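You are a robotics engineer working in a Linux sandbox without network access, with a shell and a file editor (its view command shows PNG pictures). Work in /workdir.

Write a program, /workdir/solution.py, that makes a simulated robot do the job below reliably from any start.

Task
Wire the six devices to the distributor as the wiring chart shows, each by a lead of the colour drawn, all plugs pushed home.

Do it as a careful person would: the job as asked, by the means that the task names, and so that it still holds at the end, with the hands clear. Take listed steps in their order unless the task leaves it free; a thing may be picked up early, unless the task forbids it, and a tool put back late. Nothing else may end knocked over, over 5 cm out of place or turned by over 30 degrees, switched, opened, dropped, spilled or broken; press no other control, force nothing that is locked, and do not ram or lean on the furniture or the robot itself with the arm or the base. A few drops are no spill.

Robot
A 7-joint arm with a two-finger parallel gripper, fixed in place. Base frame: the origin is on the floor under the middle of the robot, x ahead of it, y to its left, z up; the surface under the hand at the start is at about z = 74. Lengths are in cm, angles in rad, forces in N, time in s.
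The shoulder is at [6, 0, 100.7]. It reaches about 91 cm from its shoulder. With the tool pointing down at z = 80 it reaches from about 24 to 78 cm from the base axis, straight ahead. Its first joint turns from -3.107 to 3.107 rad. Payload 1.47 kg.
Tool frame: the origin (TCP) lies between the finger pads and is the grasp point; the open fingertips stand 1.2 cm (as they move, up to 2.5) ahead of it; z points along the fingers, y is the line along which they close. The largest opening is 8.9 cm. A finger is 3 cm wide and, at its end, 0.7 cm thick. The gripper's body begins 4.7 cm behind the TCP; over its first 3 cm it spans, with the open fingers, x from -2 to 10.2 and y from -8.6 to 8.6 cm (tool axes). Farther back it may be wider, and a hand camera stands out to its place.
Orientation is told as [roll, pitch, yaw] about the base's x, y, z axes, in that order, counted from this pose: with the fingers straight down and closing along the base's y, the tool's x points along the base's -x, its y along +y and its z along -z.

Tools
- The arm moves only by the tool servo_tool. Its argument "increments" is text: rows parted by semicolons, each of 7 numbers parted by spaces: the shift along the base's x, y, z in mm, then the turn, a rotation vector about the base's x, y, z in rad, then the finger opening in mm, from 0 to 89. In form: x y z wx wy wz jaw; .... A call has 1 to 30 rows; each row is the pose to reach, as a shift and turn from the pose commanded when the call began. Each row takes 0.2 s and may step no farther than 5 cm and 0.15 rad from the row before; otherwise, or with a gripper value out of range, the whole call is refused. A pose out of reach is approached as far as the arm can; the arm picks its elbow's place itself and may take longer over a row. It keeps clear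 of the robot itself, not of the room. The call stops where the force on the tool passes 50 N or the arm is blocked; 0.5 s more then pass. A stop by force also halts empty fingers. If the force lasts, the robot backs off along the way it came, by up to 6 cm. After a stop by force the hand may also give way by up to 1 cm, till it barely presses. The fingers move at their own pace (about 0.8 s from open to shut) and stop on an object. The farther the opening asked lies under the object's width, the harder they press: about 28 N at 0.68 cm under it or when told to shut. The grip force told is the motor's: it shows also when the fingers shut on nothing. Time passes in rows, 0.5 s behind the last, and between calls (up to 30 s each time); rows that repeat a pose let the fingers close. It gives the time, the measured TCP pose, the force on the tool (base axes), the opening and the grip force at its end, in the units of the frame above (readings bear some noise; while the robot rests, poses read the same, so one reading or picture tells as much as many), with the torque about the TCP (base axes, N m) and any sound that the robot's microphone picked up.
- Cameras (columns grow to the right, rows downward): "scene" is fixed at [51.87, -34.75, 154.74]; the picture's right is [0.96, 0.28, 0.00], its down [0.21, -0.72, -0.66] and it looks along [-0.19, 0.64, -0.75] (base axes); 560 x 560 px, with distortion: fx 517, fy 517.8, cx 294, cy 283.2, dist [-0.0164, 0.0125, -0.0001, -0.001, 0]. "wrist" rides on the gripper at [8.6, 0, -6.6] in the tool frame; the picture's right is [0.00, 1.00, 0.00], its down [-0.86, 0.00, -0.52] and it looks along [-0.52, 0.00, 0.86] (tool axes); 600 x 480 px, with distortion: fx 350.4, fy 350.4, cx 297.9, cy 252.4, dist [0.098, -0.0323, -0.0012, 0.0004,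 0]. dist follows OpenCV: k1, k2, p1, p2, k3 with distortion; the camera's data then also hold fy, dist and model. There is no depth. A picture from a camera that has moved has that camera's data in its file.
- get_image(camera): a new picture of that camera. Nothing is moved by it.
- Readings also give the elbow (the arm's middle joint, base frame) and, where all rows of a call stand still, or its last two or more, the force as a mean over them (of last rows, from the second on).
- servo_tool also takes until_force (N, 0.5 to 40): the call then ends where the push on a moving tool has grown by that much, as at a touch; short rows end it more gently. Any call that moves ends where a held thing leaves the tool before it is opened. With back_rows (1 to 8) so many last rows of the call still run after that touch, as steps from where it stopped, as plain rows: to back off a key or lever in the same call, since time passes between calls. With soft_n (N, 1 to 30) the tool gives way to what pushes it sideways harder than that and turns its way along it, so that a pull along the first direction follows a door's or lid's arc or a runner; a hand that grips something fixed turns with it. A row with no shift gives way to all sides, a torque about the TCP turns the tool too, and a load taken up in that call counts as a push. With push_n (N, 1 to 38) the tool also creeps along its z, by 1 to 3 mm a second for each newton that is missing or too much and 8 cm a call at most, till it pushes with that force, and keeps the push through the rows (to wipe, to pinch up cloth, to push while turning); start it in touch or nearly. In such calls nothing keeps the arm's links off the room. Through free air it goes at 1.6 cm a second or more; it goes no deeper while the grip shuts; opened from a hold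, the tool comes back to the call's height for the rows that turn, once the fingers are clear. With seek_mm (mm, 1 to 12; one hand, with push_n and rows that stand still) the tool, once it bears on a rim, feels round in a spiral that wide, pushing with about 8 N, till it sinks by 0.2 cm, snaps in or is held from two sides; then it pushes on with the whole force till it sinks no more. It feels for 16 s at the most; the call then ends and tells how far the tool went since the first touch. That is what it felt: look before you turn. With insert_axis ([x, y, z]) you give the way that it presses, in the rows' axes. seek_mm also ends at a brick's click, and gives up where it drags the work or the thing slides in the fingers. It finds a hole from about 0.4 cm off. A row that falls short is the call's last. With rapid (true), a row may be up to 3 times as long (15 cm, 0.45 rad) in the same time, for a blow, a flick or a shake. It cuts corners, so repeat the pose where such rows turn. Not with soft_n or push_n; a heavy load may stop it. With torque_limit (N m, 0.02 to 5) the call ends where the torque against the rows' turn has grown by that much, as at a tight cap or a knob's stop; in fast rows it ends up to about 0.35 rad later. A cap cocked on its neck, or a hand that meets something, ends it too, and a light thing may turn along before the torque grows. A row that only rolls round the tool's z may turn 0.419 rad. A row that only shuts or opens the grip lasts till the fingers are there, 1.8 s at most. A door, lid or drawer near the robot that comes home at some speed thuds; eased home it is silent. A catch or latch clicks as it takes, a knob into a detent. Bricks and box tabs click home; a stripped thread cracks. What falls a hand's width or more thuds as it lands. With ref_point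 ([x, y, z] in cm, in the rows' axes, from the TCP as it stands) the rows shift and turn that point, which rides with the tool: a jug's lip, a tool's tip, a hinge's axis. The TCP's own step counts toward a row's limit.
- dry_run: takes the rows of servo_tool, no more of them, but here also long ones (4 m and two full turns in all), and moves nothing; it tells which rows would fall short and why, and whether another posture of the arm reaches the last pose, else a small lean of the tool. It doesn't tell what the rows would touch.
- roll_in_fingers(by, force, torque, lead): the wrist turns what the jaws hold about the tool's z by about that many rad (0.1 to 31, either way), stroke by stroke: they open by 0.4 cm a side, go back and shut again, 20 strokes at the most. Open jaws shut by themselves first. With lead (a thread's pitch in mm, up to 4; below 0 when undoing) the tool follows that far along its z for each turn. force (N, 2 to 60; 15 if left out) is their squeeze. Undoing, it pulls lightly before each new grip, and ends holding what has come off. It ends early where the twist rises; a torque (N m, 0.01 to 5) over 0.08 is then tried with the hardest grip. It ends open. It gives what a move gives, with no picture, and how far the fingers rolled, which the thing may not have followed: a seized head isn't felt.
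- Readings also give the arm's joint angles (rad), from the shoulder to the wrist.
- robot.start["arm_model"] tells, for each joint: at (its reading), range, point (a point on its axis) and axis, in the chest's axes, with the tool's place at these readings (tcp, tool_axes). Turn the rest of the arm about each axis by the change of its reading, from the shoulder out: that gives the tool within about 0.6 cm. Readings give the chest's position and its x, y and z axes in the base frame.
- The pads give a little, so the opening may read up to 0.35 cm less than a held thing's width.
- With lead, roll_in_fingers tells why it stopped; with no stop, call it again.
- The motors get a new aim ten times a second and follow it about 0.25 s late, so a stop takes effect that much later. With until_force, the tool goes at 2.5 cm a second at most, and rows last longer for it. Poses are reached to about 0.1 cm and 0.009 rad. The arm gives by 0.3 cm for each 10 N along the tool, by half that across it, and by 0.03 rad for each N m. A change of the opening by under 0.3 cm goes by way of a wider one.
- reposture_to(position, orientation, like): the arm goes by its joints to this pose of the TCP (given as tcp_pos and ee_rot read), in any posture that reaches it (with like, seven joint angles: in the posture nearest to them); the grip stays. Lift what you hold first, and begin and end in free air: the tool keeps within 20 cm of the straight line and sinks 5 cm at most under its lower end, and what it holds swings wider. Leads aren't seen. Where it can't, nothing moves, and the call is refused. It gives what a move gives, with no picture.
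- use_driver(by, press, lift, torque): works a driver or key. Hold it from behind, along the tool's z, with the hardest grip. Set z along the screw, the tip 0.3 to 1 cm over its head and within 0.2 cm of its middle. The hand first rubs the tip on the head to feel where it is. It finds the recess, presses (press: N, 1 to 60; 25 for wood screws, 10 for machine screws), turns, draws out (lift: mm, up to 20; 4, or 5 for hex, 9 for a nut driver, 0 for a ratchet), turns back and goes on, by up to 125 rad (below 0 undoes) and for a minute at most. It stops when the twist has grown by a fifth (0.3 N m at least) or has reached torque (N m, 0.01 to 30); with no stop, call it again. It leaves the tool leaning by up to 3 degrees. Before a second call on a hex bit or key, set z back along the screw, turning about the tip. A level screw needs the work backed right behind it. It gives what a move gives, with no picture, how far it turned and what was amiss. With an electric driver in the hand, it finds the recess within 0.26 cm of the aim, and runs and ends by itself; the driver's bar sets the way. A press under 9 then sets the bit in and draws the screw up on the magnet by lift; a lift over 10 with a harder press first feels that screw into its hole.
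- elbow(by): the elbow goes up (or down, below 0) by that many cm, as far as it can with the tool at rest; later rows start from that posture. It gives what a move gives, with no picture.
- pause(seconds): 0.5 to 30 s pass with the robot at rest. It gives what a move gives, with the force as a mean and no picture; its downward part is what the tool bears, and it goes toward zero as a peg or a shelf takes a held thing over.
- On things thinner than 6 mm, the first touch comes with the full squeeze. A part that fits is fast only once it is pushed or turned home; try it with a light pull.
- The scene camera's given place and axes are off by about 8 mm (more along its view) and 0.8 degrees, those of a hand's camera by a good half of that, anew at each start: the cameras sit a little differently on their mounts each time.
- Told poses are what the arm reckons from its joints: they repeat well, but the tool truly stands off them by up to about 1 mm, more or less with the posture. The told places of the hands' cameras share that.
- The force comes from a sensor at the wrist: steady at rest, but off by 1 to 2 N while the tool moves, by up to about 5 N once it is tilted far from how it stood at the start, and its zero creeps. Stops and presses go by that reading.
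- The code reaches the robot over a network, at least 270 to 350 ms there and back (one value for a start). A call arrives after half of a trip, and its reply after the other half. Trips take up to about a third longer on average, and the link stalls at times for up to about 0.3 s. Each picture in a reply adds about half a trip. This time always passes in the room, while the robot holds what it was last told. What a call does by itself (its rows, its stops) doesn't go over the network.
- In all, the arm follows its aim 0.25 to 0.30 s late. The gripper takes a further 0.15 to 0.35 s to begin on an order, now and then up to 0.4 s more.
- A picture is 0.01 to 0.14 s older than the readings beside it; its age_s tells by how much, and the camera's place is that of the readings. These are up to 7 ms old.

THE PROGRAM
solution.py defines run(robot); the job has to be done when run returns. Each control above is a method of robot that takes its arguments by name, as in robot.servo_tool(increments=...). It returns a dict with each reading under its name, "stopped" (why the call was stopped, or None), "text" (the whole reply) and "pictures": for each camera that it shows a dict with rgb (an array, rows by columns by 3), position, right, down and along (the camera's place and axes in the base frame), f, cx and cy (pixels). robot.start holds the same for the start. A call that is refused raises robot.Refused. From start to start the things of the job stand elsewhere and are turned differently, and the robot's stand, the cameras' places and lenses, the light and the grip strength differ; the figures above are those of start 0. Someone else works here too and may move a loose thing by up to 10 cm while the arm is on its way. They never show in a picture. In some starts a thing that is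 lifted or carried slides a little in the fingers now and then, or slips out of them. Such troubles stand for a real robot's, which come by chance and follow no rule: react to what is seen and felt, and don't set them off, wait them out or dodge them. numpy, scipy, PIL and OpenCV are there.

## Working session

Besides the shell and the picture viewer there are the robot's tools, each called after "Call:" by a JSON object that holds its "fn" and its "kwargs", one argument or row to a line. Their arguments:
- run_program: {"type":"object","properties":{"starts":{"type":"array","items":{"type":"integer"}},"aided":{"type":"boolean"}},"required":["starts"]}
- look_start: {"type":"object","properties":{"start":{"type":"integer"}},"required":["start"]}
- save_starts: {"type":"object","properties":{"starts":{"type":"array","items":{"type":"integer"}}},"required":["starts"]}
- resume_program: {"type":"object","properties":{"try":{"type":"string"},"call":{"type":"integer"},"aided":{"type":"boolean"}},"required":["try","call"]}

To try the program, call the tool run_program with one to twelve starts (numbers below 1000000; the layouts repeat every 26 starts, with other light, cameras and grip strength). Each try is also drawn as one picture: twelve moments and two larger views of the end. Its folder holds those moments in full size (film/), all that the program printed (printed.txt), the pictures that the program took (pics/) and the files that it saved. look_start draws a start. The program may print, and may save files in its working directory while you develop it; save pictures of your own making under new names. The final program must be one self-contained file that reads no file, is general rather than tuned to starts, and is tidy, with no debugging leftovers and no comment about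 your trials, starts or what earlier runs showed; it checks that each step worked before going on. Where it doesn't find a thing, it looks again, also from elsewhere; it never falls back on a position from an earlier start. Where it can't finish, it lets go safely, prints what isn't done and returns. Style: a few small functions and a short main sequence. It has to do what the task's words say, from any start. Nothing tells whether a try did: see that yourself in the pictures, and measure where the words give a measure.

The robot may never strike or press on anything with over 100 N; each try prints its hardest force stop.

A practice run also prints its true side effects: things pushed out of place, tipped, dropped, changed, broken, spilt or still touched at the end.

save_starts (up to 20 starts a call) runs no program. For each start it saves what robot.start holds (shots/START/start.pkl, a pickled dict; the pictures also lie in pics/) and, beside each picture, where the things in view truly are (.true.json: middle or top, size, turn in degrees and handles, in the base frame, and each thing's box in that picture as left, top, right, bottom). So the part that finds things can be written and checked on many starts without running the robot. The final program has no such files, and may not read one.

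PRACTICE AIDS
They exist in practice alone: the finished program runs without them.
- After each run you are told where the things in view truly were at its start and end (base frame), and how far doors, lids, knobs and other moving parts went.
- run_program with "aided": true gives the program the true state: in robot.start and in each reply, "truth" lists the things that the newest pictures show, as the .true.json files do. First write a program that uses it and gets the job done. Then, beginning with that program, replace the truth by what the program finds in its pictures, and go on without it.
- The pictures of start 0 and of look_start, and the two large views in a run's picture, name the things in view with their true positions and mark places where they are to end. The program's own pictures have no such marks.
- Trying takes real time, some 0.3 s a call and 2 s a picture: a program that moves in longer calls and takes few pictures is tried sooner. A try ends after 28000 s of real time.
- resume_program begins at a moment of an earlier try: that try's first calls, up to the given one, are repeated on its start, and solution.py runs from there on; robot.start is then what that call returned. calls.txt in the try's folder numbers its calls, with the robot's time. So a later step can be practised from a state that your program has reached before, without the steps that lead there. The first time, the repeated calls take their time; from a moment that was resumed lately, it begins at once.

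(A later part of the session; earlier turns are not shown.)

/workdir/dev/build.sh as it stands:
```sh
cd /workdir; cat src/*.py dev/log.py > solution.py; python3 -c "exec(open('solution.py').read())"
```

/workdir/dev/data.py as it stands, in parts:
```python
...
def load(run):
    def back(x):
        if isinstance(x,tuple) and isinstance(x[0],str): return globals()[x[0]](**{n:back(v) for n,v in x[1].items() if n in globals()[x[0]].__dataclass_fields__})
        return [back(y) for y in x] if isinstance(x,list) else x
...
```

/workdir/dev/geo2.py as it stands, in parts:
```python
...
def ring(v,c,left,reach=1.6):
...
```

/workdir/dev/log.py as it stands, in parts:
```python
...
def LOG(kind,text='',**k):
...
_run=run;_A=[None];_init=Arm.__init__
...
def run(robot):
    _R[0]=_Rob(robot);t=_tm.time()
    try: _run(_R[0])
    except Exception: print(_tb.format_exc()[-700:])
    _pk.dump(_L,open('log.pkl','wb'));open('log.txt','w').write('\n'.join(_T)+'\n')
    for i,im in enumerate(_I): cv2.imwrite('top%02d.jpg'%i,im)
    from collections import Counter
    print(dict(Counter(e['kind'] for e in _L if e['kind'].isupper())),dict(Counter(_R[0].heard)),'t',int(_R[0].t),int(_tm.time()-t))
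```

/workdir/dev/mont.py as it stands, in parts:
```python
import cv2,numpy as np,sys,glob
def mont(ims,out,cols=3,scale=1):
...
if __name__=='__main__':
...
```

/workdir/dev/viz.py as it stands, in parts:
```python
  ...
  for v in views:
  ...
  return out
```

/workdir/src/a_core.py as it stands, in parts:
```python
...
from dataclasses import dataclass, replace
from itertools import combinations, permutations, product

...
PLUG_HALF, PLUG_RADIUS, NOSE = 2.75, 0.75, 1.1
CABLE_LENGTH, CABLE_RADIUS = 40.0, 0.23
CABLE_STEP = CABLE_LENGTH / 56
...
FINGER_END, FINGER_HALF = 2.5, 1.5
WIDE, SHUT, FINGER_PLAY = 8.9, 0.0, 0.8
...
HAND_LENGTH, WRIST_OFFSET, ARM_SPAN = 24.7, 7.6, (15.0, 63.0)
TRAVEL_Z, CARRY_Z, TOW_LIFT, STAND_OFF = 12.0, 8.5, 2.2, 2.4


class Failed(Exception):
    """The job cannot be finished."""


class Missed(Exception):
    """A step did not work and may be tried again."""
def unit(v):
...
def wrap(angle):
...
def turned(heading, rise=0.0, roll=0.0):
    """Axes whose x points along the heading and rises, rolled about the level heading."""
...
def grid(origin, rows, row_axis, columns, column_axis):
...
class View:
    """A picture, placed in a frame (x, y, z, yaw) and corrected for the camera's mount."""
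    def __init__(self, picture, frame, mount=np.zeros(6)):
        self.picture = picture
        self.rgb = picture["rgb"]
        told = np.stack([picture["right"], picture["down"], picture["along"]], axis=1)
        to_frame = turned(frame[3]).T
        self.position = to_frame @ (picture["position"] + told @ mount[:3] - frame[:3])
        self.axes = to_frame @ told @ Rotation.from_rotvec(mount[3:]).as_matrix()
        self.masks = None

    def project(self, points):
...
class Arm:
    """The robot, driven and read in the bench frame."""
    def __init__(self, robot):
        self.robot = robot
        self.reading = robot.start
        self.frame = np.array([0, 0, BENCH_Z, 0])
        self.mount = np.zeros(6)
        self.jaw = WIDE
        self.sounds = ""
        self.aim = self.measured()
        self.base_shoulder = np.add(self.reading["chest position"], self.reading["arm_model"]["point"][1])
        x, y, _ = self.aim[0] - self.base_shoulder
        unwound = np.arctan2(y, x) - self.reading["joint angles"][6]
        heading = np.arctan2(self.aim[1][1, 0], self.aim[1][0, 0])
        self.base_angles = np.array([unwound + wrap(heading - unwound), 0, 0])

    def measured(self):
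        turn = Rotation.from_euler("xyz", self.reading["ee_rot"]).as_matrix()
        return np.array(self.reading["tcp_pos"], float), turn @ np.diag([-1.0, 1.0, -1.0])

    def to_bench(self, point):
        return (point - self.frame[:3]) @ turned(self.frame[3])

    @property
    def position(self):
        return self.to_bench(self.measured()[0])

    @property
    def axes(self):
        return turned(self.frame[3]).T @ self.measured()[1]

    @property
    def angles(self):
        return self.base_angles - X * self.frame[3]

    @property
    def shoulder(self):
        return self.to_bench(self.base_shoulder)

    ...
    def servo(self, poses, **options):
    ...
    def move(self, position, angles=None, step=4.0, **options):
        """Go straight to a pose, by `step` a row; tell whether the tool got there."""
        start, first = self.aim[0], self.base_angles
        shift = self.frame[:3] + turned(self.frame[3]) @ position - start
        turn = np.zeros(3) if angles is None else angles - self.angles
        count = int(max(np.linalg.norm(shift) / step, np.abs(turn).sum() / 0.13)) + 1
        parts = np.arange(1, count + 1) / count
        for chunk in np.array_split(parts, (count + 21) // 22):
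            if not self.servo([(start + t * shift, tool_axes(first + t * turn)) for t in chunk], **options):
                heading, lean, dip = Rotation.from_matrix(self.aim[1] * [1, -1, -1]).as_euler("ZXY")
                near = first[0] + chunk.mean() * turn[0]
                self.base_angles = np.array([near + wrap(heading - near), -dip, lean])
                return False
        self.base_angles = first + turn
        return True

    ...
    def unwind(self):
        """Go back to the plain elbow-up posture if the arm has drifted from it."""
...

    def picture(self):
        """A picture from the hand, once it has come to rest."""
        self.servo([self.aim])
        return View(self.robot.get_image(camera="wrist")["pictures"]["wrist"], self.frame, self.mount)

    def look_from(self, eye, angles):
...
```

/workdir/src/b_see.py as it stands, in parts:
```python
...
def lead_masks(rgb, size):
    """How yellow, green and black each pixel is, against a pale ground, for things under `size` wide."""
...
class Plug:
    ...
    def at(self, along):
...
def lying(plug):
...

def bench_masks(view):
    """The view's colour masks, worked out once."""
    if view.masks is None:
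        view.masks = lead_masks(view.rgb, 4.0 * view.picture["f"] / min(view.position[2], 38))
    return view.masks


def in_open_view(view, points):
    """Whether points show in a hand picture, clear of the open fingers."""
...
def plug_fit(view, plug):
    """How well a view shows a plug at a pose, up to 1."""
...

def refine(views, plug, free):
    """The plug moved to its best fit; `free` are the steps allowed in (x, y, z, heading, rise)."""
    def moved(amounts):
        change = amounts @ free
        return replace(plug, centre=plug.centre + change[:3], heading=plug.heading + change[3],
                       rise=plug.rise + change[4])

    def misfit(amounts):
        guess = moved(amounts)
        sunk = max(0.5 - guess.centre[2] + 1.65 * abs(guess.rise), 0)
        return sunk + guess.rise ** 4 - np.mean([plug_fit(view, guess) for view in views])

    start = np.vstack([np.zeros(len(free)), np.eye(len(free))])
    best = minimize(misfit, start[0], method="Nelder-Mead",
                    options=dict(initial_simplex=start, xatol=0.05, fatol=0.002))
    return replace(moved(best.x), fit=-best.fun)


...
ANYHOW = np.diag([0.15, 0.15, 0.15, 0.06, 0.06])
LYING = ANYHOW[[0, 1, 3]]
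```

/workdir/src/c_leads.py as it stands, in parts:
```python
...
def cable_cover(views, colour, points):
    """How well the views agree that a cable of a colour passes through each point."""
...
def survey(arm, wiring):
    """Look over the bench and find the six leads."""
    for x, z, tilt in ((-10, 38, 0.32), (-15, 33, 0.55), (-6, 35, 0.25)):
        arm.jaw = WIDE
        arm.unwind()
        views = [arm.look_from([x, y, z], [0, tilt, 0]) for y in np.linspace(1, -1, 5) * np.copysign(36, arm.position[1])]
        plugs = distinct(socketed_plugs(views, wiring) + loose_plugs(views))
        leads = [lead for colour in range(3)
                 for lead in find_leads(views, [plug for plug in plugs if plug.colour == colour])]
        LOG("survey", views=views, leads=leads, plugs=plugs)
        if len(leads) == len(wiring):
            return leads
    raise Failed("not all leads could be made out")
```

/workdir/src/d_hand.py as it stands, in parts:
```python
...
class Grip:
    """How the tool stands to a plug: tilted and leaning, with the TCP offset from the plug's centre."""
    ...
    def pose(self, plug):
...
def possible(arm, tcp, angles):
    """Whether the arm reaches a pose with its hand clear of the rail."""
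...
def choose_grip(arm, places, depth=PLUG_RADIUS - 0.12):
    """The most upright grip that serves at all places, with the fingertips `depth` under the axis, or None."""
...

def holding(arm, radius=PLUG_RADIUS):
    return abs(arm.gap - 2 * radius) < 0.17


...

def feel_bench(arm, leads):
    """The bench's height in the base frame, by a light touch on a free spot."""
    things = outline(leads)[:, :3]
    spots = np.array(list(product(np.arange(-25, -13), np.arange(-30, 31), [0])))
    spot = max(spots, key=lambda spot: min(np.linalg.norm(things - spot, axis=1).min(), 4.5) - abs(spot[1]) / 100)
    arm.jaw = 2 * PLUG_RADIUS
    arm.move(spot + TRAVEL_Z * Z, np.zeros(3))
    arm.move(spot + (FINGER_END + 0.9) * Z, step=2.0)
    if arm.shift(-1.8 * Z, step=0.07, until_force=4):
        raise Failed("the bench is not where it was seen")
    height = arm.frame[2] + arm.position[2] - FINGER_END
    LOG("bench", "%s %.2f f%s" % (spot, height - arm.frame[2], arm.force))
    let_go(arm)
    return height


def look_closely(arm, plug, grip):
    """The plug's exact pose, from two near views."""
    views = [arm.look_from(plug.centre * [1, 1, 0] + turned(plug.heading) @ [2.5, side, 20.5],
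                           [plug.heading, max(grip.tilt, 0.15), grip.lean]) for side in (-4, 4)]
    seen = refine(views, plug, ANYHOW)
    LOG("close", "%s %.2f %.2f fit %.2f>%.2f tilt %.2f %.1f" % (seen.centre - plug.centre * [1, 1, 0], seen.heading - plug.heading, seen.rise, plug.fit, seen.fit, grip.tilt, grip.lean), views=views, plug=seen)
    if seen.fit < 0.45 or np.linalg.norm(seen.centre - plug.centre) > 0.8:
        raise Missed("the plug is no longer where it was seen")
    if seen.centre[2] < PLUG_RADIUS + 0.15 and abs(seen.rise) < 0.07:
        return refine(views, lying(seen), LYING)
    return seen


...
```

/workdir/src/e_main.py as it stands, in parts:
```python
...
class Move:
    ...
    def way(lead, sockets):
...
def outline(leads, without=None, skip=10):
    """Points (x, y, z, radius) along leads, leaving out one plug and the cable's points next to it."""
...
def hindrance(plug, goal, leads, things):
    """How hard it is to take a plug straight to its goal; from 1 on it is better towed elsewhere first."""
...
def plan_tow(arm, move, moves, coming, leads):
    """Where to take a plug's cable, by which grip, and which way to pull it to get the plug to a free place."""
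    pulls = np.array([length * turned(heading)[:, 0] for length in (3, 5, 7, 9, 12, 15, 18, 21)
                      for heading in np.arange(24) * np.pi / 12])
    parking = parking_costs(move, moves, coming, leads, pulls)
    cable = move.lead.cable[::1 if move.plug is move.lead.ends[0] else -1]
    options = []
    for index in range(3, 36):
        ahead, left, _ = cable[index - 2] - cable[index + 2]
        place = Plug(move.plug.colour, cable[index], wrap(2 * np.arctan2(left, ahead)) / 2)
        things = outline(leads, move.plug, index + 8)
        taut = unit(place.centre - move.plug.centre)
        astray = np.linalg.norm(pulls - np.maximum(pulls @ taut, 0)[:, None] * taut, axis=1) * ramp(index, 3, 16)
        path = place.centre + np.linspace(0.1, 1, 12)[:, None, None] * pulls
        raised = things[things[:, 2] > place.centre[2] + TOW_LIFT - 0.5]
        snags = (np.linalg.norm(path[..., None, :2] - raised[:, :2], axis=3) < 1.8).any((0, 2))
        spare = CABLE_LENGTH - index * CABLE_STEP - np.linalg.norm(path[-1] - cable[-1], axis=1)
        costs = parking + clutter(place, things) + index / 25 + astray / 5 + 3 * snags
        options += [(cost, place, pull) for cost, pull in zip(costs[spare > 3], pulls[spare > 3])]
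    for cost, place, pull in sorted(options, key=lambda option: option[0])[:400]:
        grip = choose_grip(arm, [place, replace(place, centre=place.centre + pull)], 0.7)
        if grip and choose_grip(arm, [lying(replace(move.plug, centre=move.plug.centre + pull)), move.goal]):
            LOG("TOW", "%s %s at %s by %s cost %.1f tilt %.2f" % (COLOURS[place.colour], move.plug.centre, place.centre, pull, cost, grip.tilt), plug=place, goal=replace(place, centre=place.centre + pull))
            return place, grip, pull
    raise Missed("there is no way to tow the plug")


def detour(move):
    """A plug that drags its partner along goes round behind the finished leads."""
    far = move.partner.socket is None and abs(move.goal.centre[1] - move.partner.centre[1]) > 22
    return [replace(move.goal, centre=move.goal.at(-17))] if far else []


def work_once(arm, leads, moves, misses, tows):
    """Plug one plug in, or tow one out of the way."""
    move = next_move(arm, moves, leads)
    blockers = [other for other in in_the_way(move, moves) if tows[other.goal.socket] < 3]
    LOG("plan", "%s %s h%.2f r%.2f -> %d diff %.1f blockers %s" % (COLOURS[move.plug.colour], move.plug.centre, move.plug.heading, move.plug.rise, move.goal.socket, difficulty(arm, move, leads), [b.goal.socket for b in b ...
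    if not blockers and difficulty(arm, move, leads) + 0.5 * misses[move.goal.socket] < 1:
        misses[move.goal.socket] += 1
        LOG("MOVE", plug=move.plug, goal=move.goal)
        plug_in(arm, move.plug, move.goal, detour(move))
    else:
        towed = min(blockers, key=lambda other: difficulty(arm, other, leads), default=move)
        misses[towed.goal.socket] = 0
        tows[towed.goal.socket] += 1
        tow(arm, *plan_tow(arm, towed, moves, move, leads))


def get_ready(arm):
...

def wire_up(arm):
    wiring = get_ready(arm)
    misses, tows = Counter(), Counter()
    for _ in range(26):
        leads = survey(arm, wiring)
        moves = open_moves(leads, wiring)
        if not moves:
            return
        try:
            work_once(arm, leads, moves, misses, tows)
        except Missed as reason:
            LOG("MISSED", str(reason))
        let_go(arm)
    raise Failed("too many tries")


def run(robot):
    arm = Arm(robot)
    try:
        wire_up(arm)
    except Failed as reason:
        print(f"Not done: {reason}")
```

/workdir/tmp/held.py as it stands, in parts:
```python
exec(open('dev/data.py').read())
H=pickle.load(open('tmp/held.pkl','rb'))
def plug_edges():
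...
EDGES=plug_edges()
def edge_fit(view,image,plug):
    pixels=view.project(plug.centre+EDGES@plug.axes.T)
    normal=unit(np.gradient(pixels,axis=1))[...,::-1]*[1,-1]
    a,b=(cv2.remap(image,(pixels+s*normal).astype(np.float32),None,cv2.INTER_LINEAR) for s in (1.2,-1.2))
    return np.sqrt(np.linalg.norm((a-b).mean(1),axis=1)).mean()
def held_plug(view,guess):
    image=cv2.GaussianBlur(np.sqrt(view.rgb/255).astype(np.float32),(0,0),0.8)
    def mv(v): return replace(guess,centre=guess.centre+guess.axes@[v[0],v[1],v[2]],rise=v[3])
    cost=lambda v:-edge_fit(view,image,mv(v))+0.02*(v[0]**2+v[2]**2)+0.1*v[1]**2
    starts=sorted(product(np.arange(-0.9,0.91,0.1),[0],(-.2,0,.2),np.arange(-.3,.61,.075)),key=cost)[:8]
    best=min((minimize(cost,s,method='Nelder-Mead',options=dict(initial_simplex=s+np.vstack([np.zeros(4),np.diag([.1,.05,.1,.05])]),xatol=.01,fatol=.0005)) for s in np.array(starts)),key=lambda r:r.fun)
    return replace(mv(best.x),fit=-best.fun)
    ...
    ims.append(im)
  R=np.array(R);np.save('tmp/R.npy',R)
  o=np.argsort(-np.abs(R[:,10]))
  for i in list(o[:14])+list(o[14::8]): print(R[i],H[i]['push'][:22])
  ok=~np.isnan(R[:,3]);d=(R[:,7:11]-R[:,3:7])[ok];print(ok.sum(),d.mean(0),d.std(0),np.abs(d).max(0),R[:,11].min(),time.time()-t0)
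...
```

View /workdir/tmp/m.png

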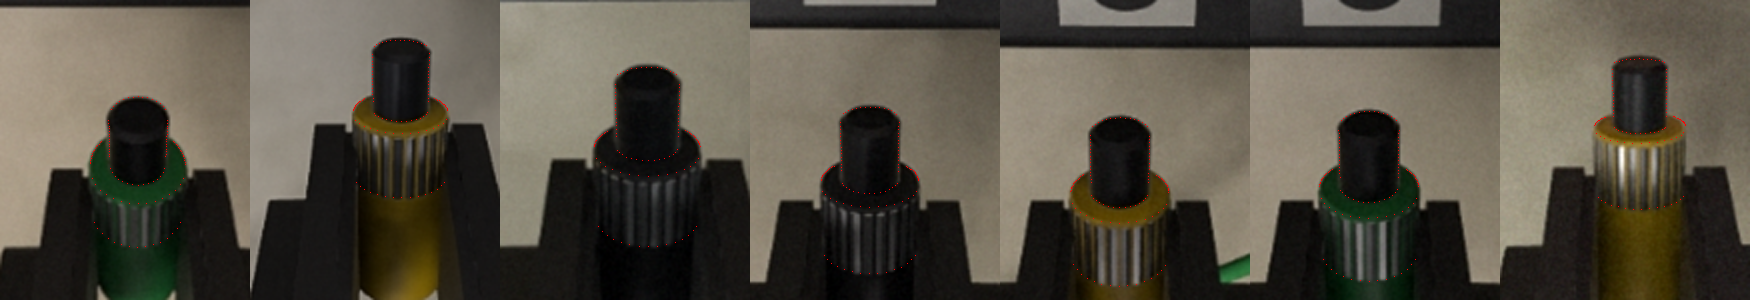

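```bash
cd /workdir && cat > tmp/cal.py <<'E'
__name__='x'
exec(open('tmp/held.py').read())
R=np.load('tmp/R.npy')
S=[]
for h,r in zip(H,R):
    if np.isnan(r[3]) or abs(r[6])>0.01: continue
    v=View(h['pic'],h['frame'],h['mount']);g=Grip(**h['grip'])
    c0=h['pos']-turned(0,0,g.lean)@g.offset
    S.append(dict(v=v,im=cv2.GaussianBlur(np.sqrt(v.rgb/255).astype(np.float32),(0,0),0.8),c=c0+r[3:6],p=c0+r[7:10]+[0,0,1.6*r[10]]))
print(len(S), np.nanmean(R[:,3:6],0),np.nanstd(R[:,3:6],0))
par=np.array([2.68,1.65,1.65,.75,1.6,.76,.5,.44])
def setp(p):
    global RIMS,RN,EDGES
    RN=p[7]
    RIMS=((p[0],RN,np.pi,1.2),(p[1],RN,0,1.3),(p[2],p[3],1.9,.35),(p[2],p[3],-1.9,.35),(p[4],p[5],0,1.2),(p[6],p[5],0,1.2));EDGES=plug_edges()
for it in range(8):
    setp(par)
    for s in S:
        s['p']=minimize(lambda c:-edge_fit(s['v'],s['im'],Plug(0,c,0.))+0.3*((c-s['c'])**2).sum(),s['p'],method='Nelder-Mead',options=dict(initial_simplex=s['p']+np.vstack([np.zeros(3),.05*np.eye(3)]),xatol=.005,fatol=.001)).x
    m=np.mean([s['p']-s['c'] for s in S],0)
    for s in S: s['p']-=m
    def c(p):
        setp(p);return -np.mean([edge_fit(s['v'],s['im'],Plug(0,s['p'],0.)) for s in S])
    o=minimize(c,par,method='Nelder-Mead',options=dict(initial_simplex=par+np.vstack([np.zeros(8),.04*np.eye(8)]),xatol=.003,fatol=.0002));par=o.x
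    print(m,np.round(par*100,1),o.fun)
E
python3 tmp/cal.py
```

```text
60 [ 0.03 -0.02 -0.02] [0.09 0.06 0.06]
[-0.1   0.01 -0.04] [262.2 160.4 154.3  73.  148.8  66.1  32.2  42.8] -0.5553512573242188
[0.01 0.01 0.01] [262.3 160.1 154.4  73.1 148.6  65.8  32.1  42.9] -0.5565949082374573
[0.   0.01 0.01] [262.4 160.1 154.6  73.  148.5  65.5  32.1  42.8] -0.5567779541015625
[0.01 0.01 0.01] [262.5 160.1 154.6  73.  148.7  65.7  32.2  42.8] -0.55681973695755
[0.01 0.01 0.01] [262.3 160.1 154.7  73.  148.6  65.5  32.1  42.8] -0.5568881630897522
[0.01 0.01 0.01] [262.4 160.1 154.8  72.9 148.5  65.2  31.9  42.8] -0.556882917881012
[0.01 0.01 0.01] [262.3 160.2 154.9  72.9 148.3  65.2  31.8  42.9] -0.5568569302558899
[0.01 0.01 0.01] [262.3 160.2 154.9  72.9 148.3  65.2  31.8  42.9] -0.5568867325782776
```

```bash
cd /workdir && for v in "((2.62,RN,np.pi,1.2),(1.6,RN,0,1.3),(1.55,.73,1.9,.35),(1.55,.73,-1.9,.35),(1.485,.655,0,1.2),(0.32,.655,0,1.2))" "((2.62,RN,np.pi,1.2),(1.6,RN,0,1.3),(1.55,.73,1.9,.35),(1.55,.73,-1.9,.35),(1.55,.73,0,1.1),(0.39,.73,0,1.1))"; do sed -i "s/^RN=.*/RN=0.43/; s/^RIMS=.*/RIMS=$v/; s/list(o\[:14\])+list(o\[14::8\])/list(o[:7])/" tmp/held.py; python3 tmp/held.py; done; python3 -c "
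import numpy as np
np.set_printoptions(precision=2,suppress=True,linewidth=200)
R=np.load('/workdir/tmp/R.npy')
for r in R:
    if (r[0],r[1]) in((27,620),(35,415),(35,784),(28,421),(28,460),(48,436)) or (abs(r[6])>.04 and r[3]==r[3]): print(r)"
```

```text
[ 21.   502.     0.05    nan    nan    nan   0.     0.01  -0.    -0.28   0.27   0.55] [-0.42  0.01 -0.3 ] f[
[ 27.   620.     0.05   0.08   0.02  -0.31  -0.17   0.08  -0.02  -0.17   0.16   0.59] [-0.39  0.02 -0.16] f[
[ 31.   412.     0.05    nan    nan    nan   0.    -0.01   0.04  -0.06   0.07   0.56] [ 0.05  0.01 -0.06] f[
[ 30.   620.     0.05  -0.01  -0.04   0.09   0.07   0.03  -0.01   0.06  -0.07   0.57] [0.02 0.02 0.05] f[-17
[ 31.   487.     0.05  -0.     0.01  -0.02  -0.07  -0.     0.05   0.08   0.05   0.58] [-0.    0.02 -0.11] f[
[31.   75.    0.05 -0.02  0.06 -0.1   0.    0.01  0.01  0.05 -0.05  0.55] [0.06 0.03 0.03] f[-2.
[ 28.   179.     0.3     nan    nan    nan   0.     0.06   0.01  -0.1    0.04   0.55] [ 0.04 -0.01 -0.07] f[
79 [-0.    0.02  0.01 -0.  ] [0.08 0.06 0.08 0.05] [0.22 0.22 0.32 0.34] 0.4665631131718795 0.2785062789916992
[ 21.   502.     0.05    nan    nan    nan   0.    -0.03  -0.    -0.36   0.28   0.55] [-0.42  0.01 -0.3 ] f[
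[ 27.   620.     0.05   0.08   0.02  -0.31  -0.17   0.07  -0.02  -0.22   0.17   0.59] [-0.39  0.02 -0.16] f[
[ 31.   412.     0.05    nan    nan    nan   0.    -0.02   0.04  -0.1    0.07   0.56] [ 0.05  0.01 -0.06] f[
[ 28.   460.     0.4    0.21  -0.04   0.05   0.02   0.03   0.03  -0.32   0.07   0.49] [-0.17 -0.01 -0.43] f[
[ 38.   342.     0.35  -0.    -0.06   0.09   0.     0.06  -0.01  -0.14   0.06   0.47] [-0.01  0.03 -0.15] f[
[ 30.   620.     0.05  -0.01  -0.04   0.09   0.07   0.03  -0.01   0.05  -0.06   0.57] [0.02 0.02 0.05] f[-17
[ 30.   140.     0.25    nan    nan    nan   0.     0.09  -0.03  -0.     0.06   0.57] [ 0.03 -0.01  0.02] f[
79 [-0.01  0.02 -0.01  0.01] [0.08 0.06 0.07 0.05] [0.21 0.22 0.37 0.35] 0.472142417200745 0.23886966705322266
[ 27.   620.     0.05   0.08   0.02  -0.31  -0.17   0.07  -0.02  -0.22   0.17   0.59]
[ 28.   421.     0.35   0.18  -0.07   0.05   0.     0.05  -0.01  -0.07   0.03   0.5 ]
[ 28.   460.     0.4    0.21  -0.04   0.05   0.02   0.03   0.03  -0.32   0.07   0.49]
[ 30.   620.     0.05  -0.01  -0.04   0.09   0.07   0.03  -0.01   0.05  -0.06   0.57]
[ 31.   487.     0.05  -0.     0.01  -0.02  -0.07  -0.02   0.05   0.05   0.05   0.57]
[ 35.   415.     0.05  -0.02  -0.09  -0.07   0.    -0.09  -0.04  -0.06  -0.05   0.56]
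[ 35.   784.     0.15    nan    nan    nan   0.    -0.    -0.    -0.14  -0.     0.55]
[ 48.   436.     0.35   0.03  -0.06  -0.01   0.     0.08  -0.02  -0.12   0.05   0.52]
```

```bash
cd /workdir && cp -r src tmp/src_011 && python3 - <<'E'
import re
def sub(f,a,b):
    s=open(f).read();assert s.count(a)==1,(f,a,s.count(a));open(f,'w').write(s.replace(a,b))
A='src/a_core.py'
sub(A,'''                heading, lean, dip = Rotation.from_matrix(self.aim[1] * [1, -1, -1]).as_euler("ZXY")
                near = first[0] + chunk.mean() * turn[0]
                self.base_angles = np.array([near + wrap(heading - near), -dip, lean])
                return False
''','''                self.aim_here(first[0] + chunk.mean() * turn[0])
                return False
''')
sub(A,'''        self.aim = self.measured()
        self.base_shoulder = np.add(self.reading["chest position"], self.reading["arm_model"]["point"][1])
        x, y, _ = self.aim[0] - self.base_shoulder
        unwound = np.arctan2(y, x) - self.reading["joint angles"][6]
        heading = np.arctan2(self.aim[1][1, 0], self.aim[1][0, 0])
        self.base_angles = np.array([unwound + wrap(heading - unwound), 0, 0])
''','''        self.base_shoulder = np.add(self.reading["chest position"], self.reading["arm_model"]["point"][1])
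        self.aim_here(self.bearing - self.reading["joint angles"][6])
''')
sub(A,'''    def to_bench(self, point):
''','''    def aim_here(self, near):
        """Take the measured pose for the commanded one, with its heading counted near a given one."""
        self.aim = self.measured()
        heading, lean, dip = Rotation.from_matrix(self.aim[1] * [1, -1, -1]).as_euler("ZXY")
        self.base_angles = np.array([near + wrap(heading - near), -dip, lean])

    def to_bench(self, point):
''')
sub(A,'''    @property
    def force(self):
''','''    @property
    def bearing(self):
        x, y, _ = self.measured()[0] - self.base_shoulder
        return float(np.arctan2(y, x))

    @property
    def force(self):
''')
sub(A,'''        x, y, _ = self.aim[0] - self.base_shoulder
        bearing = float(np.arctan2(y, x))
        like = [bearing, 0, 0, 2, 0, 1, float(wrap(bearing - self.base_angles[0]))]
''','''        like = [self.bearing, 0, 0, 2, 0, 1, float(wrap(self.bearing - self.base_angles[0]))]
''')
sub(A,'''    def picture(self):
        """A picture from the hand, once it has come to rest."""
        self.servo([self.aim])
''','''    def settle(self):
        """Come to rest, so that the next move makes up for what this pose is off by."""
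        self.servo([self.aim])
        self.aim_here(self.base_angles[0])

    def picture(self):
        self.settle()
''')
sub(A,'TRAVEL_Z, CARRY_Z, TOW_LIFT, STAND_OFF = 12.0, 8.5, 2.2, 2.4','''SHOVE = np.array([1.2, 0, 0.5])  # aimed upward, as the arm sags when it pushes ahead
TRAVEL_Z, CARRY_Z, TOW_LIFT, STAND_OFF = 12.0, (20.0, 8.5), 2.2, 2.4''')
sub(A,'''CABLE_LENGTH, CABLE_RADIUS =''','''NOSE_RADIUS = 0.43
PLUG_RIMS = ((2.62, NOSE_RADIUS, np.pi, 1.2), (1.6, NOSE_RADIUS, 0, 1.3),  # along, radius, middle and span of arc
             (1.55, 0.73, 1.9, 0.35), (1.55, 0.73, -1.9, 0.35), (1.485, 0.655, 0, 1.2), (0.32, 0.655, 0, 1.2))
CABLE_LENGTH, CABLE_RADIUS =''')
B='src/b_see.py'
sub(B,'''def refine(views, plug, free):
''','''def edge_fit(view, plug):
    """How sharply a close view from ahead and above shows the edges of a plug's nose and ring."""
    arc = np.linspace(-1, 1, 15)
    edges = [np.c_[along + 0 * arc, radius * np.sin(middle + span * arc), radius * np.cos(middle + span * arc)]
             for along, radius, middle, span in PLUG_RIMS]
    edges += [np.outer(2.2 + 0.4 * arc, X) + side * Y for side in (-NOSE_RADIUS, NOSE_RADIUS)]
    pixels = view.project(plug.centre + np.array(edges) @ plug.axes.T)
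    normals = unit(np.gradient(pixels, axis=1))[..., ::-1] * [1, -1]
    inner, outer = (cv2.remap(view.shades, (pixels + step * normals).astype(np.float32), None, cv2.INTER_LINEAR)
                    for step in (-1.2, 1.2))
    return np.sqrt(np.linalg.norm((inner - outer).mean(1), axis=1)).mean()


def refine(views, plug, free, fit=plug_fit):
''')
sub(B,'np.mean([plug_fit(view, guess) for view in views])','np.mean([fit(view, guess) for view in views])')
sub(B,'''def bench_masks(view):
    """The view's colour masks, worked out once."""
    if view.masks is None:
        view.masks = lead_masks(view.rgb, 4.0 * view.picture["f"] / min(view.position[2], 38))
    return view.masks


''','')
for f in (B,'src/c_leads.py'):
    s=open(f).read();open(f,'w').write(s.replace('bench_masks(view)','view.masks'))
sub(A,'''        self.masks = None
''','''
    @cached_property
    def masks(self):
        return lead_masks(self.rgb, 4.0 * self.picture["f"] / min(self.position[2], 38))

    @cached_property
    def shades(self):
        return cv2.GaussianBlur(np.sqrt(self.rgb / 255).astype(np.float32), (0, 0), 0.8)
''')
sub(A,'from itertools','from functools import cached_property\nfrom itertools')
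sub('src/c_leads.py','''        views = [arm.look_from([x, y, z], [0, tilt, 0]) for y in np.linspace(1, -1, 5) * np.copysign(36, arm.position[1])]
''','''        first = np.copysign(36, arm.position[1])
        views = [arm.look_from([x, y, z], [0, tilt, 0]) for y in np.linspace(first, -first, 5)]
        arm.unwind()
''')
s=open('src/d_hand.py').read()
head=s[:s.index('def holding')]
feel=s[s.index('def feel_bench'):s.index('def look_closely')]
open('src/d_hand.py','w').write(head+'''def grip_on(arm, plug, tilt, lean):
    """The grip that the tool, where it stands, has on a plug."""
    return Grip(tilt, lean, (arm.position - plug.centre) @ turned(plug.heading, plug.rise, lean) * [1, 0, 1])


def holding(arm, radius=PLUG_RADIUS):
    return abs(arm.gap - 2 * radius) < 0.17


def set_down(arm):
    """Lower what the fingers still hold, till it touches."""
    height = arm.position[2] - FINGER_END - 0.3
    if arm.jaw == SHUT and arm.gap > 0.2 and height > 0:
        arm.shift(-height * Z, step=0.3, until_force=4)


def let_go(arm):
    """Open the fingers a little and rise clear of the leads and the rail."""
    if arm.jaw == SHUT:
        arm.grip(min(arm.gap + FINGER_PLAY, WIDE))
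    arm.shift(max(TRAVEL_Z - arm.position[2], 0) * Z, step=1.5)


'''+feel+'''def near_views(arm, place, grip):
    return [arm.look_from(place.centre * [1, 1, 0] + turned(place.heading) @ [2.5, side, 20.5],
                          [place.heading, max(grip.tilt, 0.15), grip.lean]) for side in (-4, 4)]


def look_at_plug(arm, plug, grip):
    """The plug's exact pose."""
    views = near_views(arm, plug, grip)
    seen = refine(views, plug, ANYHOW)
    LOG("close", "%s %.2f %.2f fit %.2f>%.2f tilt %.2f %.1f" % (seen.centre - plug.centre * [1, 1, 0], seen.heading - plug.heading, seen.rise, plug.fit, seen.fit, grip.tilt, grip.lean), views=views, plug=seen)
    if seen.fit < 0.45 or np.linalg.norm(seen.centre - plug.centre) > 0.8:
        raise Missed("the plug is no longer where it was seen")
    if seen.centre[2] < PLUG_RADIUS + 0.15 and abs(seen.rise) < 0.07:
        return refine(views, lying(seen), LYING)
    return seen


def look_at_cable(arm, place, grip):
    """The exact place of a short stretch of cable."""
    views = near_views(arm, place, grip)
    along, across, _ = place.axes.T
    stretch = grid(0, np.linspace(-1.2, 1.2, 7), along, np.linspace(-0.2, 0.2, 3), across).reshape(-1, 1, 3)
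    spots = grid(place.centre * [1, 1, 0], np.arange(-1.5, 1.6, 0.1), across, np.arange(0.25, 4, 0.2), Z).reshape(-1, 3)
    cover = np.mean([cable_cover(views, place.colour, points) for points in spots + stretch], axis=0)
    best = np.argmax(cover - np.abs(spots - place.centre) @ [0.1, 0.1, 0.03])
    LOG("cable", "%s cover %.2f" % (spots[best] - place.centre, cover[best]), views=views, plug=place)
    if cover[best] < 0.45:
        raise Missed("the cable is no longer where it was seen")
    return replace(place, centre=spots[best])


def take_hold(arm, place, grip, radius, depth_allowed):
    """Lower the fingers round a plug or cable and shut them; give the grip as it turned out."""
    tcp, angles = grip.pose(place)
    arm.jaw = 2 * radius + FINGER_PLAY
    arm.move(np.append(tcp[:2], TRAVEL_Z), angles)
    arm.grip(arm.jaw)
    if arm.move(tcp + 1.8 * Z, step=0.5, until_force=6):
        arm.settle()
        if not arm.move(tcp, angles, step=0.13, until_force=4):
            arm.shift(0.04 * Z)
    LOG("down", "%s f%s" % (arm.position - tcp, arm.force))
    if np.linalg.norm(arm.position - tcp) > depth_allowed:
        raise Missed("something lies in the fingers' way")
    arm.grip(SHUT)
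    LOG("shut", "gap %.2f %s f%s" % (arm.gap, arm.position - tcp, arm.force))
    if not holding(arm, radius):
        raise Missed("the fingers did not get a clean hold")
    return grip_on(arm, place, grip.tilt, grip.lean)


def carry(arm, grip, places):
    for place in places:
        arrived = any(holding(arm) and arm.move(*grip.pose(place), step=1.8) for _ in range(2))
        LOG("over", "gap %.2f %s f%s" % (arm.gap, arm.position, arm.force))
        if not (arrived and holding(arm)):
            raise Missed("the plug was lost or held up on the way")


def present_grip(arm, grip, place):
    """The grip on the plug that is held at a place, which may have slid in the fingers; None if it does not show."""
    view = arm.picture()
    expected = arm.position - turned(0, 0, grip.lean) @ grip.offset
    guesses = [replace(place, centre=expected + [x, 0, z], rise=rise)
               for x, z, rise in product(np.arange(-9, 10) / 10, (-0.5, -0.25, 0, 0.25), np.arange(-3, 7) / 10)]
    likely = sorted(guesses, key=lambda guess: -edge_fit(view, guess))[:8]
    seen = max((refine([view], guess, ANYHOW[[0, 1, 2, 4]] / 2, edge_fit) for guess in likely), key=lambda plug: plug.fit)
    LOG("held", "%s rise %.2f fit %.2f" % (seen.centre - expected, seen.rise, seen.fit), views=[view], grip=grip, arm=arm)
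    if abs(seen.rise) < 0.09 and np.linalg.norm(seen.centre - expected) < 0.25:
        return grip
    return grip_on(arm, seen, grip.tilt - seen.rise, grip.lean) if seen.fit > 0.4 else None


def relax(arm, free):
    """Give way till the tool feels the force that it felt when free."""
    for _ in range(4):
        ahead, left, up = load = arm.force - free
        if np.linalg.norm(load) > 3:
            arm.shift(0.03 * ahead * SHOVE + 0.015 * (left * Y + up * Z))


def push_home(arm, grip, goal):
    """Push the held plug into its socket; if it does not snap in, draw it back. Tell whether it did."""
    tcp, angles = grip.pose(goal)
    arm.move(tcp - (NOSE + 0.7) * X, angles, step=1.0)
    arm.settle()
    arm.move(tcp - (NOSE + 0.4) * X, angles)
    free, arm.sounds = arm.force, ""
    if arm.move(tcp - 0.3 * X, step=0.11, until_force=6):
        arm.shift(SHOVE, step=0.12, until_force=22)
    LOG("push", "%s f%s free%s %s" % (arm.position - tcp, arm.force, free, arm.sounds.split()))
    relax(arm, free)
    if "snap" not in arm.sounds and holding(arm):
        arm.servo([arm.aim] * 5, push_n=20, seek_mm=6, insert_axis=turned(arm.frame[3])[:, 0].tolist())
        LOG("SEEK", "%s f%s %s %s" % (arm.position - tcp, arm.force, arm.sounds.split(), str(arm.reading["stopped"])[:50]))
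        relax(arm, free)
    arm.settle()
    LOG("relaxed", "%s f%s %s" % (arm.position - tcp, arm.force, arm.sounds.split()))
    if "snap" in arm.sounds and "pop" not in arm.sounds:
        return True
    arm.move(tcp - STAND_OFF * X, angles, step=0.5)
    return False


def pick_up(arm, plug, goal):
    """Take a plug from the bench, or out of a socket, by a grip that also serves at its goal."""
    grip = choose_grip(arm, [plug, goal])
    if plug.socket is None:
        return take_hold(arm, look_at_plug(arm, plug, grip), grip, PLUG_RADIUS, 0.45 - 0.5 * grip.tilt)
    grip = take_hold(arm, plug, grip, PLUG_RADIUS, 0.3)
    arm.shift(-STAND_OFF * X, step=0.2, until_force=30)
    return grip


def plug_in(arm, plug, goal, way, rest):
    """Take a plug along a way into its socket; if it will not go in, take it on to a resting place."""
    grip = pick_up(arm, plug, goal)
    carry(arm, grip, way)
    now = present_grip(arm, grip, way[-1])
    if not (now and possible(arm, *now.pose(goal)) and push_home(arm, now, goal)):
        carry(arm, grip, [way[-1], rest])
        raise Missed("the plug did not go in")


def tow(arm, place, grip, pull):
    """Take a cable at a place and drag it, a little above the bench."""
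    take_hold(arm, look_at_cable(arm, place, grip), grip, CABLE_RADIUS, 0.9)
    for shift in (TOW_LIFT * Z, pull):
        arm.shift(shift, step=0.5, until_force=6)
        LOG("tow", "gap %.2f %s f%s" % (arm.gap, arm.position, arm.force))
        if not holding(arm, CABLE_RADIUS):
            raise Missed("the cable was lost on the way")
    set_down(arm)


''')
E='src/e_main.py'
sub(E,'''def detour(move):
    """A plug that drags its partner along goes round behind the finished leads."""
    far = move.partner.socket is None and abs(move.goal.centre[1] - move.partner.centre[1]) > 22
    return [replace(move.goal, centre=move.goal.at(-17))] if far else []
''','''def raised(plug, height, back=0.0):
    return replace(plug, centre=np.append(plug.at(-back)[:2], height), rise=0.0)


def flight(move):
    """A plug's way to its socket, as high as its cable allows, so that the cable passes over the other leads."""
    def above(plug, back):
        span = np.linalg.norm((plug.at(-back) - move.partner.centre)[:2])
        return raised(plug, np.interp(span, [20, 30], CARRY_Z), back)

    drags = move.partner.socket is None and abs(move.goal.centre[1] - move.partner.centre[1]) > 22
    return [above(move.plug, 0 if move.plug.socket is None else STAND_OFF),
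            above(move.goal, 17 if drags else STAND_OFF + 1), raised(move.goal, CARRY_Z[1], STAND_OFF)]


def resting_place(move, leads):
    """Above a free place near a plug's socket."""
    things = outline(leads, move.plug, 40)
    places = [lying(replace(move.goal, centre=move.goal.centre + [x, y, 0]))
              for x, y in product(range(-20, -5), range(-8, 9))]
    return raised(min(places, key=lambda place: hindrance(place, move.goal, leads, things)
                      + np.linalg.norm(place.centre - move.goal.centre) / 30), CARRY_Z[1])
''')
sub(E,'move.goal, detour(move))','move.goal, flight(move), resting_place(move, leads))')
sub(E,'''def wire_up(arm):
    wiring = get_ready(arm)
''','''def wire_up(arm, wiring):
''')
sub(E,'range(26)','range(MOST_STEPS)')
sub(E,'''            LOG("MISSED", str(reason))
''','''            LOG("MISSED", str(reason))
            set_down(arm)
''')
sub(E,'        wire_up(arm)','        wire_up(arm, get_ready(arm))')
sub(E,'pull)], 0.7)','pull)], 0.9)')
sub(E,'raised = things','high = things');sub(E,'raised[:, :2]','high[:, :2]')
sub(A,'''

class Failed''','''MOST_STEPS = 60


class Failed''')
sub('dev/log.py','''    try: _run(_R[0])
''','''    try:
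        if robot.start['time_s']>1: _resume(_R[0])
        else: _run(_R[0])
''')
sub('dev/log.py','''def run(robot):
''','''def _resume(robot):
    j,state=min(_pk.load(open('/workdir/tmp/resume.pkl','rb')),key=lambda x:np.abs(np.subtract(x[0],robot.start['joint angles'])).sum())
    arm=Arm.__new__(Arm);vars(arm).update(state,robot=robot,reading=robot.start);_A[0]=arm
    globals().update(arm=arm,WIRING=[(0,[0,4]),(1,[1,6]),(2,[2,3]),(0,[5,9]),(2,[8,10]),(1,[7,11])])
    try: exec(open('/workdir/dev/exp.py').read(),globals())
    except Failed as e: print(e)
def run(robot):
''')
E
cat > dev/index.py <<'E'
import pickle,glob,sys
I=[]
for pat in sys.argv[1:]:
    for f in glob.glob('/workdir/runs/%s/log.pkl'%pat): I+=[(e['joints'],e['state']) for e in pickle.load(open(f,'rb')) if e['kind']=='survey']
pickle.dump(I,open('/workdir/tmp/resume.pkl','wb'))
E
cat > dev/exp.py <<'E'
MOST_STEPS=3
wire_up(arm,WIRING)
E
python3 dev/index.py '011*'; sh dev/build.sh; grep -E "plan" runs/011_start48/log.txt | cut -c1-90 | head -8
```

```text
  61 plan black [-7.83 11.3   0.65] h-0.44 r0.01 -> 2 diff 0.0 blockers [4]
  88 plan black [-10.84 -16.35   0.71] h-0.21 r-0.00 -> 8 diff 0.0 blockers [5]
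 114 plan black [-12.51 -23.59   0.69] h-0.32 r0.01 -> 10 diff 0.0 blockers []
 152 plan black [ -8.93 -14.9    0.64] h0.42 r0.02 -> 8 diff 0.0 blockers []
 189 plan green [-15.66  -8.04   0.71] h-0.64 r-0.01 -> 11 diff 0.0 blockers [5]
 214 plan green [-15.66  -8.03   0.72] h-0.64 r-0.01 -> 11 diff 0.0 blockers []
 253 plan black [-14.27   3.47   0.72] h1.07 r0.00 -> 2 diff 1.0 blockers [0]
 280 plan green [-10.82  -1.15   0.73] h0.75 r-0.01 -> 7 diff 1.7 blockers [4]
```

Call:
{"fn": "resume_program", "kwargs": {
  "try": "011_start35",
  "call": 160
}}

```text
start 35: the program ran to its end; ended at 508 s after 117 calls; force stops 0; side effects: none; picture: runs/012_start35/film.png
truly, at the start (base frame, cm): yellow lead middle [22.5, 34.9, 74.3]; yellow plug middle [32.9, 42.6, 74.7], turned -71.0 degrees; yellow plug middle [35.4, 35.4, 74.7], turned -71.0 degrees; green lead middle [9.3, 40.8, 74.3]; green plug middle [18.8, 49.5, 74.7], turned -65.0 degrees; green plug middle [22.0, 42.7, 74.7], turned -65.0 degrees; black lead middle [47.5, 2.6, 74.3]; black plug middle [55.9, 12.4, 74.7], turned -58.0 degrees; black plug middle [59.9, 5.9, 74.7], turned -58.0 degrees; yellow lead middle [60.5, 0.8, 74.3]; yellow plug middle [71.0, 8.9, 74.7], turned -74.0 degrees; yellow plug middle [73.1, 1.6, 74.7], turned -74.0 degrees; black lead middle [44.9, 17.8, 74.3]; black plug middle [50.8, 28.8, 74.7], turned -49.0 degrees; black plug middle [56.7, 23.9, 74.7], turned -46.0 degrees; green lead middle [35.9, 17.4, 74.5]
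truly, at the end (base frame, cm): yellow lead middle [33.5, 39.5, 76.6]; yellow plug middle [30.7, 56.2, 79.0], turned -45.0 degrees; yellow plug middle [50.1, 36.8, 79.0], turned -45.0 degrees; green lead middle [7.4, 41.7, 74.3]; black lead middle [47.5, 2.6, 74.3]; black plug middle [55.9, 12.4, 74.7], turned -58.0 degrees; black plug middle [59.8, 6.2, 74.8], turned -57.0 degrees; yellow lead middle [55.0, -7.2, 74.3]; yellow plug middle [62.6, 0.8, 74.8], turned -74.0 degrees; yellow plug middle [66.7, -0.7, 74.8], turned -55.0 degrees; black lead middle [35.5, 34.4, 76.7]; black plug middle [40.6, 46.3, 79.0], turned -45.0 degrees; black plug middle [47.0, 39.9, 79.0], turned -45.0 degrees; green lead middle [31.9, 25.0, 74.8]
too many tries
{'MOVE': 2, 'SEEK': 2, 'TOW': 1} {'snap': 2} t 507 180
```

```bash
cd /workdir && cut -c1-140 runs/012_start35/log.txt; python3 dev/mont.py tmp/m.jpg 3 0.6 runs/012_start35/top0*.jpg
```

```text
  17 survey  #0 doubt [ 5.  7.  7.  5.  8. 11.] minfit 0.70
  17 plan black [-6.84  0.35  0.59] h-0.07 r0.00 -> 2 diff 0.0 blockers []
  23    close [0.03 0.1  0.65] -0.00 0.01 fit 0.74>0.73 tilt 0.25 0.0
  28    down [-0.03 -0.09  0.03] f[-0.14  0.14  0.1 ]
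  29    shut gap 1.48 [-0.04 -0.09  0.03] f[0.07 0.07 0.1 ]
  30    over gap 1.48 [-7.8   0.39 22.2 ] f[ 0.21  0.21 -0.2 ]
  31    over gap 1.51 [-19.68  19.98  10.64] f[ 0.14 -0.   -0.1 ]
  32    over gap 1.48 [-5.06 20.04 10.63] f[ 0.28 -0.   -0.2 ]
  34    held [ 0.04 -0.05  0.01] rise 0.08 fit 0.53
  38    push [-1.    0.03 -0.11] f[ 0.42 -0.28 -2.3 ] free[ 0.14  0.14 -0.2 ] []
  39    SEEK [ 0.15 -0.02  0.01] f[-0.57  0.14 -1.2 ] ['snap'] stopped in row 5: it sank and bears again, or is h
  40    relaxed [ 0.15 -0.02  0.01] f[-0.21  0.07 -0.2 ] ['snap']
  58 survey  #1 doubt [ 6.  6.  7.  6.  8. 12.] minfit 0.68
  58 plan black [-6.31 -7.13  0.64] h-0.59 r0.01 -> 3 diff 0.0 blockers []
  64    close [0.   0.03 0.69] 0.01 -0.00 fit 0.74>0.73 tilt 0.30 0.0
  69    down [ 0.05 -0.01  0.01] f[-0.14  0.    0.1 ]
  70    shut gap 1.48 [ 0.05 -0.03 -0.09] f[0.14 0.14 0.1 ]
  71    over gap 1.48 [-7.12 -6.56 13.48] f[ 0.    0.14 -0.2 ]
  72    over gap 1.48 [-6.05 11.02 22.09] f[-0.14  0.   -0.4 ]
  73    over gap 1.48 [-4.99 11.04 10.53] f[-0.28  0.   -0.1 ]
  75    held [ 0.04 -0.05 -0.02] rise -0.00 fit 0.54
  79    push [-0.54 -0.   -0.  ] f[-0.21  0.21 -0.3 ] free[-0.14 -0.14 -0.1 ] []
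  80    SEEK [ 0.31 -0.01 -0.  ] f[ 0.57  0.57 -0.8 ] ['snap'] stopped in row 5: it sank and bears again, or is h
  81    relaxed [ 0.31 -0.01 -0.  ] f[ 0.07  0.07 -0.6 ] ['snap']
  98 survey  #2 doubt [ 7.  6.  7.  7. 10. 11.] minfit 0.54
  98 plan black [-14.82 -14.81   0.62] h-0.23 r-0.01 -> 8 diff 0.0 blockers [5]
  98 TOW yellow [ -6.63 -27.97   0.72] at [-10.91 -25.61   0.64] by [-12.   0.   0.] cost 0.9 tilt 0.20
 104    cable [ 0.    0.   -0.19] cover 0.89
 110    down [ 0.01 -0.03  0.49] f[-0.07 -0.07  0.2 ]
 111    shut gap 0.40 [-0.06  0.01  0.49] f[-0.14 -0.14  0.1 ]
 112    tow gap 0.40 [-11.7  -25.25   4.97] f[-0.14 -0.14 -0.1 ]
 114    tow gap 0.40 [-23.67 -25.23   4.98] f[-0.21 -0.21 -0.1 ]
```

View /workdir/tmp/m.jpg

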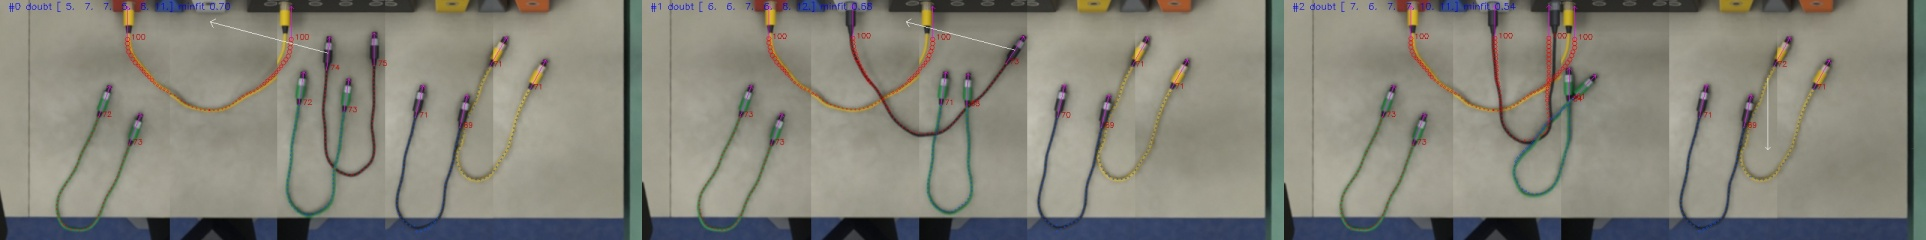

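```bash
cd /workdir && sed -i "s/^RIMS=.*/RIMS=PLUG_RIMS/; s/^def edge_fit(view,image/def edge_fit(view,image/" tmp/held.py && python3 tmp/held.py >/dev/null; python3 - <<'E'
exec(open('dev/data.py').read())
R=np.load('tmp/R.npy');ok=~np.isnan(R[:,3]);R=R[ok]
tt=R[:,5]-2.75*R[:,6];te=R[:,9]+2.75*R[:,10]
print('tip z truth',tt.mean(),tt.std(),'est',te.mean(),te.std(),'diff',(te-tt).std(),np.abs(te).max(),'x',R[:,7].std(),(R[:,7]-R[:,3]).std(),'rise',(R[:,6]+R[:,10]).std())
ims=[]
for r in (21,27,28,30,31,35,38,48):
    e=[e for e in load('011_start%d'%r) if e['kind']=='survey'][1]
    for a,b in combinations(e['leads'],2):
        fine=lambda c:np.array([np.interp(np.arange(0,len(c)-1,.1),np.arange(len(c)),c[:,k]) for k in range(3)]).T
        A,B=fine(a.cable),fine(b.cable)
        d=np.linalg.norm(A[:,None,:2]-B[:,:2],axis=2).min(1)
        for i in range(5,len(d)-5):
            if d[i]<.08 and d[i]==d[max(0,i-25):i+25].min():
                p=A[i];v=min(e['views'],key=lambda v:abs(v.position[1]-p[1]));t=np.arange(2,-2,-.025)
                im=cv2.remap(v.rgb,v.project(grid(p,t,X,t,Y)).astype(np.float32),None,cv2.INTER_CUBIC)[...,::-1].copy()
                c=[cable_cover(e['views'],l.ends[0].colour,Q[np.linalg.norm(Q[:,:2]-p[:2],axis=1)<.8]) for l,Q in ((a,A),(b,B))]
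                cv2.putText(im,'%d %s%.2f %s%.2f'%(r,'ygb'[a.ends[0].colour],c[0].min(),'ygb'[b.ends[0].colour],c[1].min()),(2,12),0,.42,(0,0,255),1);ims.append(im)
ims+=[ims[0]*0]*(-len(ims)%10)
cv2.imwrite('tmp/m.png',np.vstack([np.hstack(ims[i:i+10]) for i in range(0,len(ims),10)]))
E
```

```text
tip z truth -0.01095685318327325 0.0646319182638491 est -0.030723659283898724 0.08782053945664878 diff 0.0737944718414421 0.32480231259135145 x 0.043227682237559496 0.08105065633002059 rise 0.016821926022526034
```

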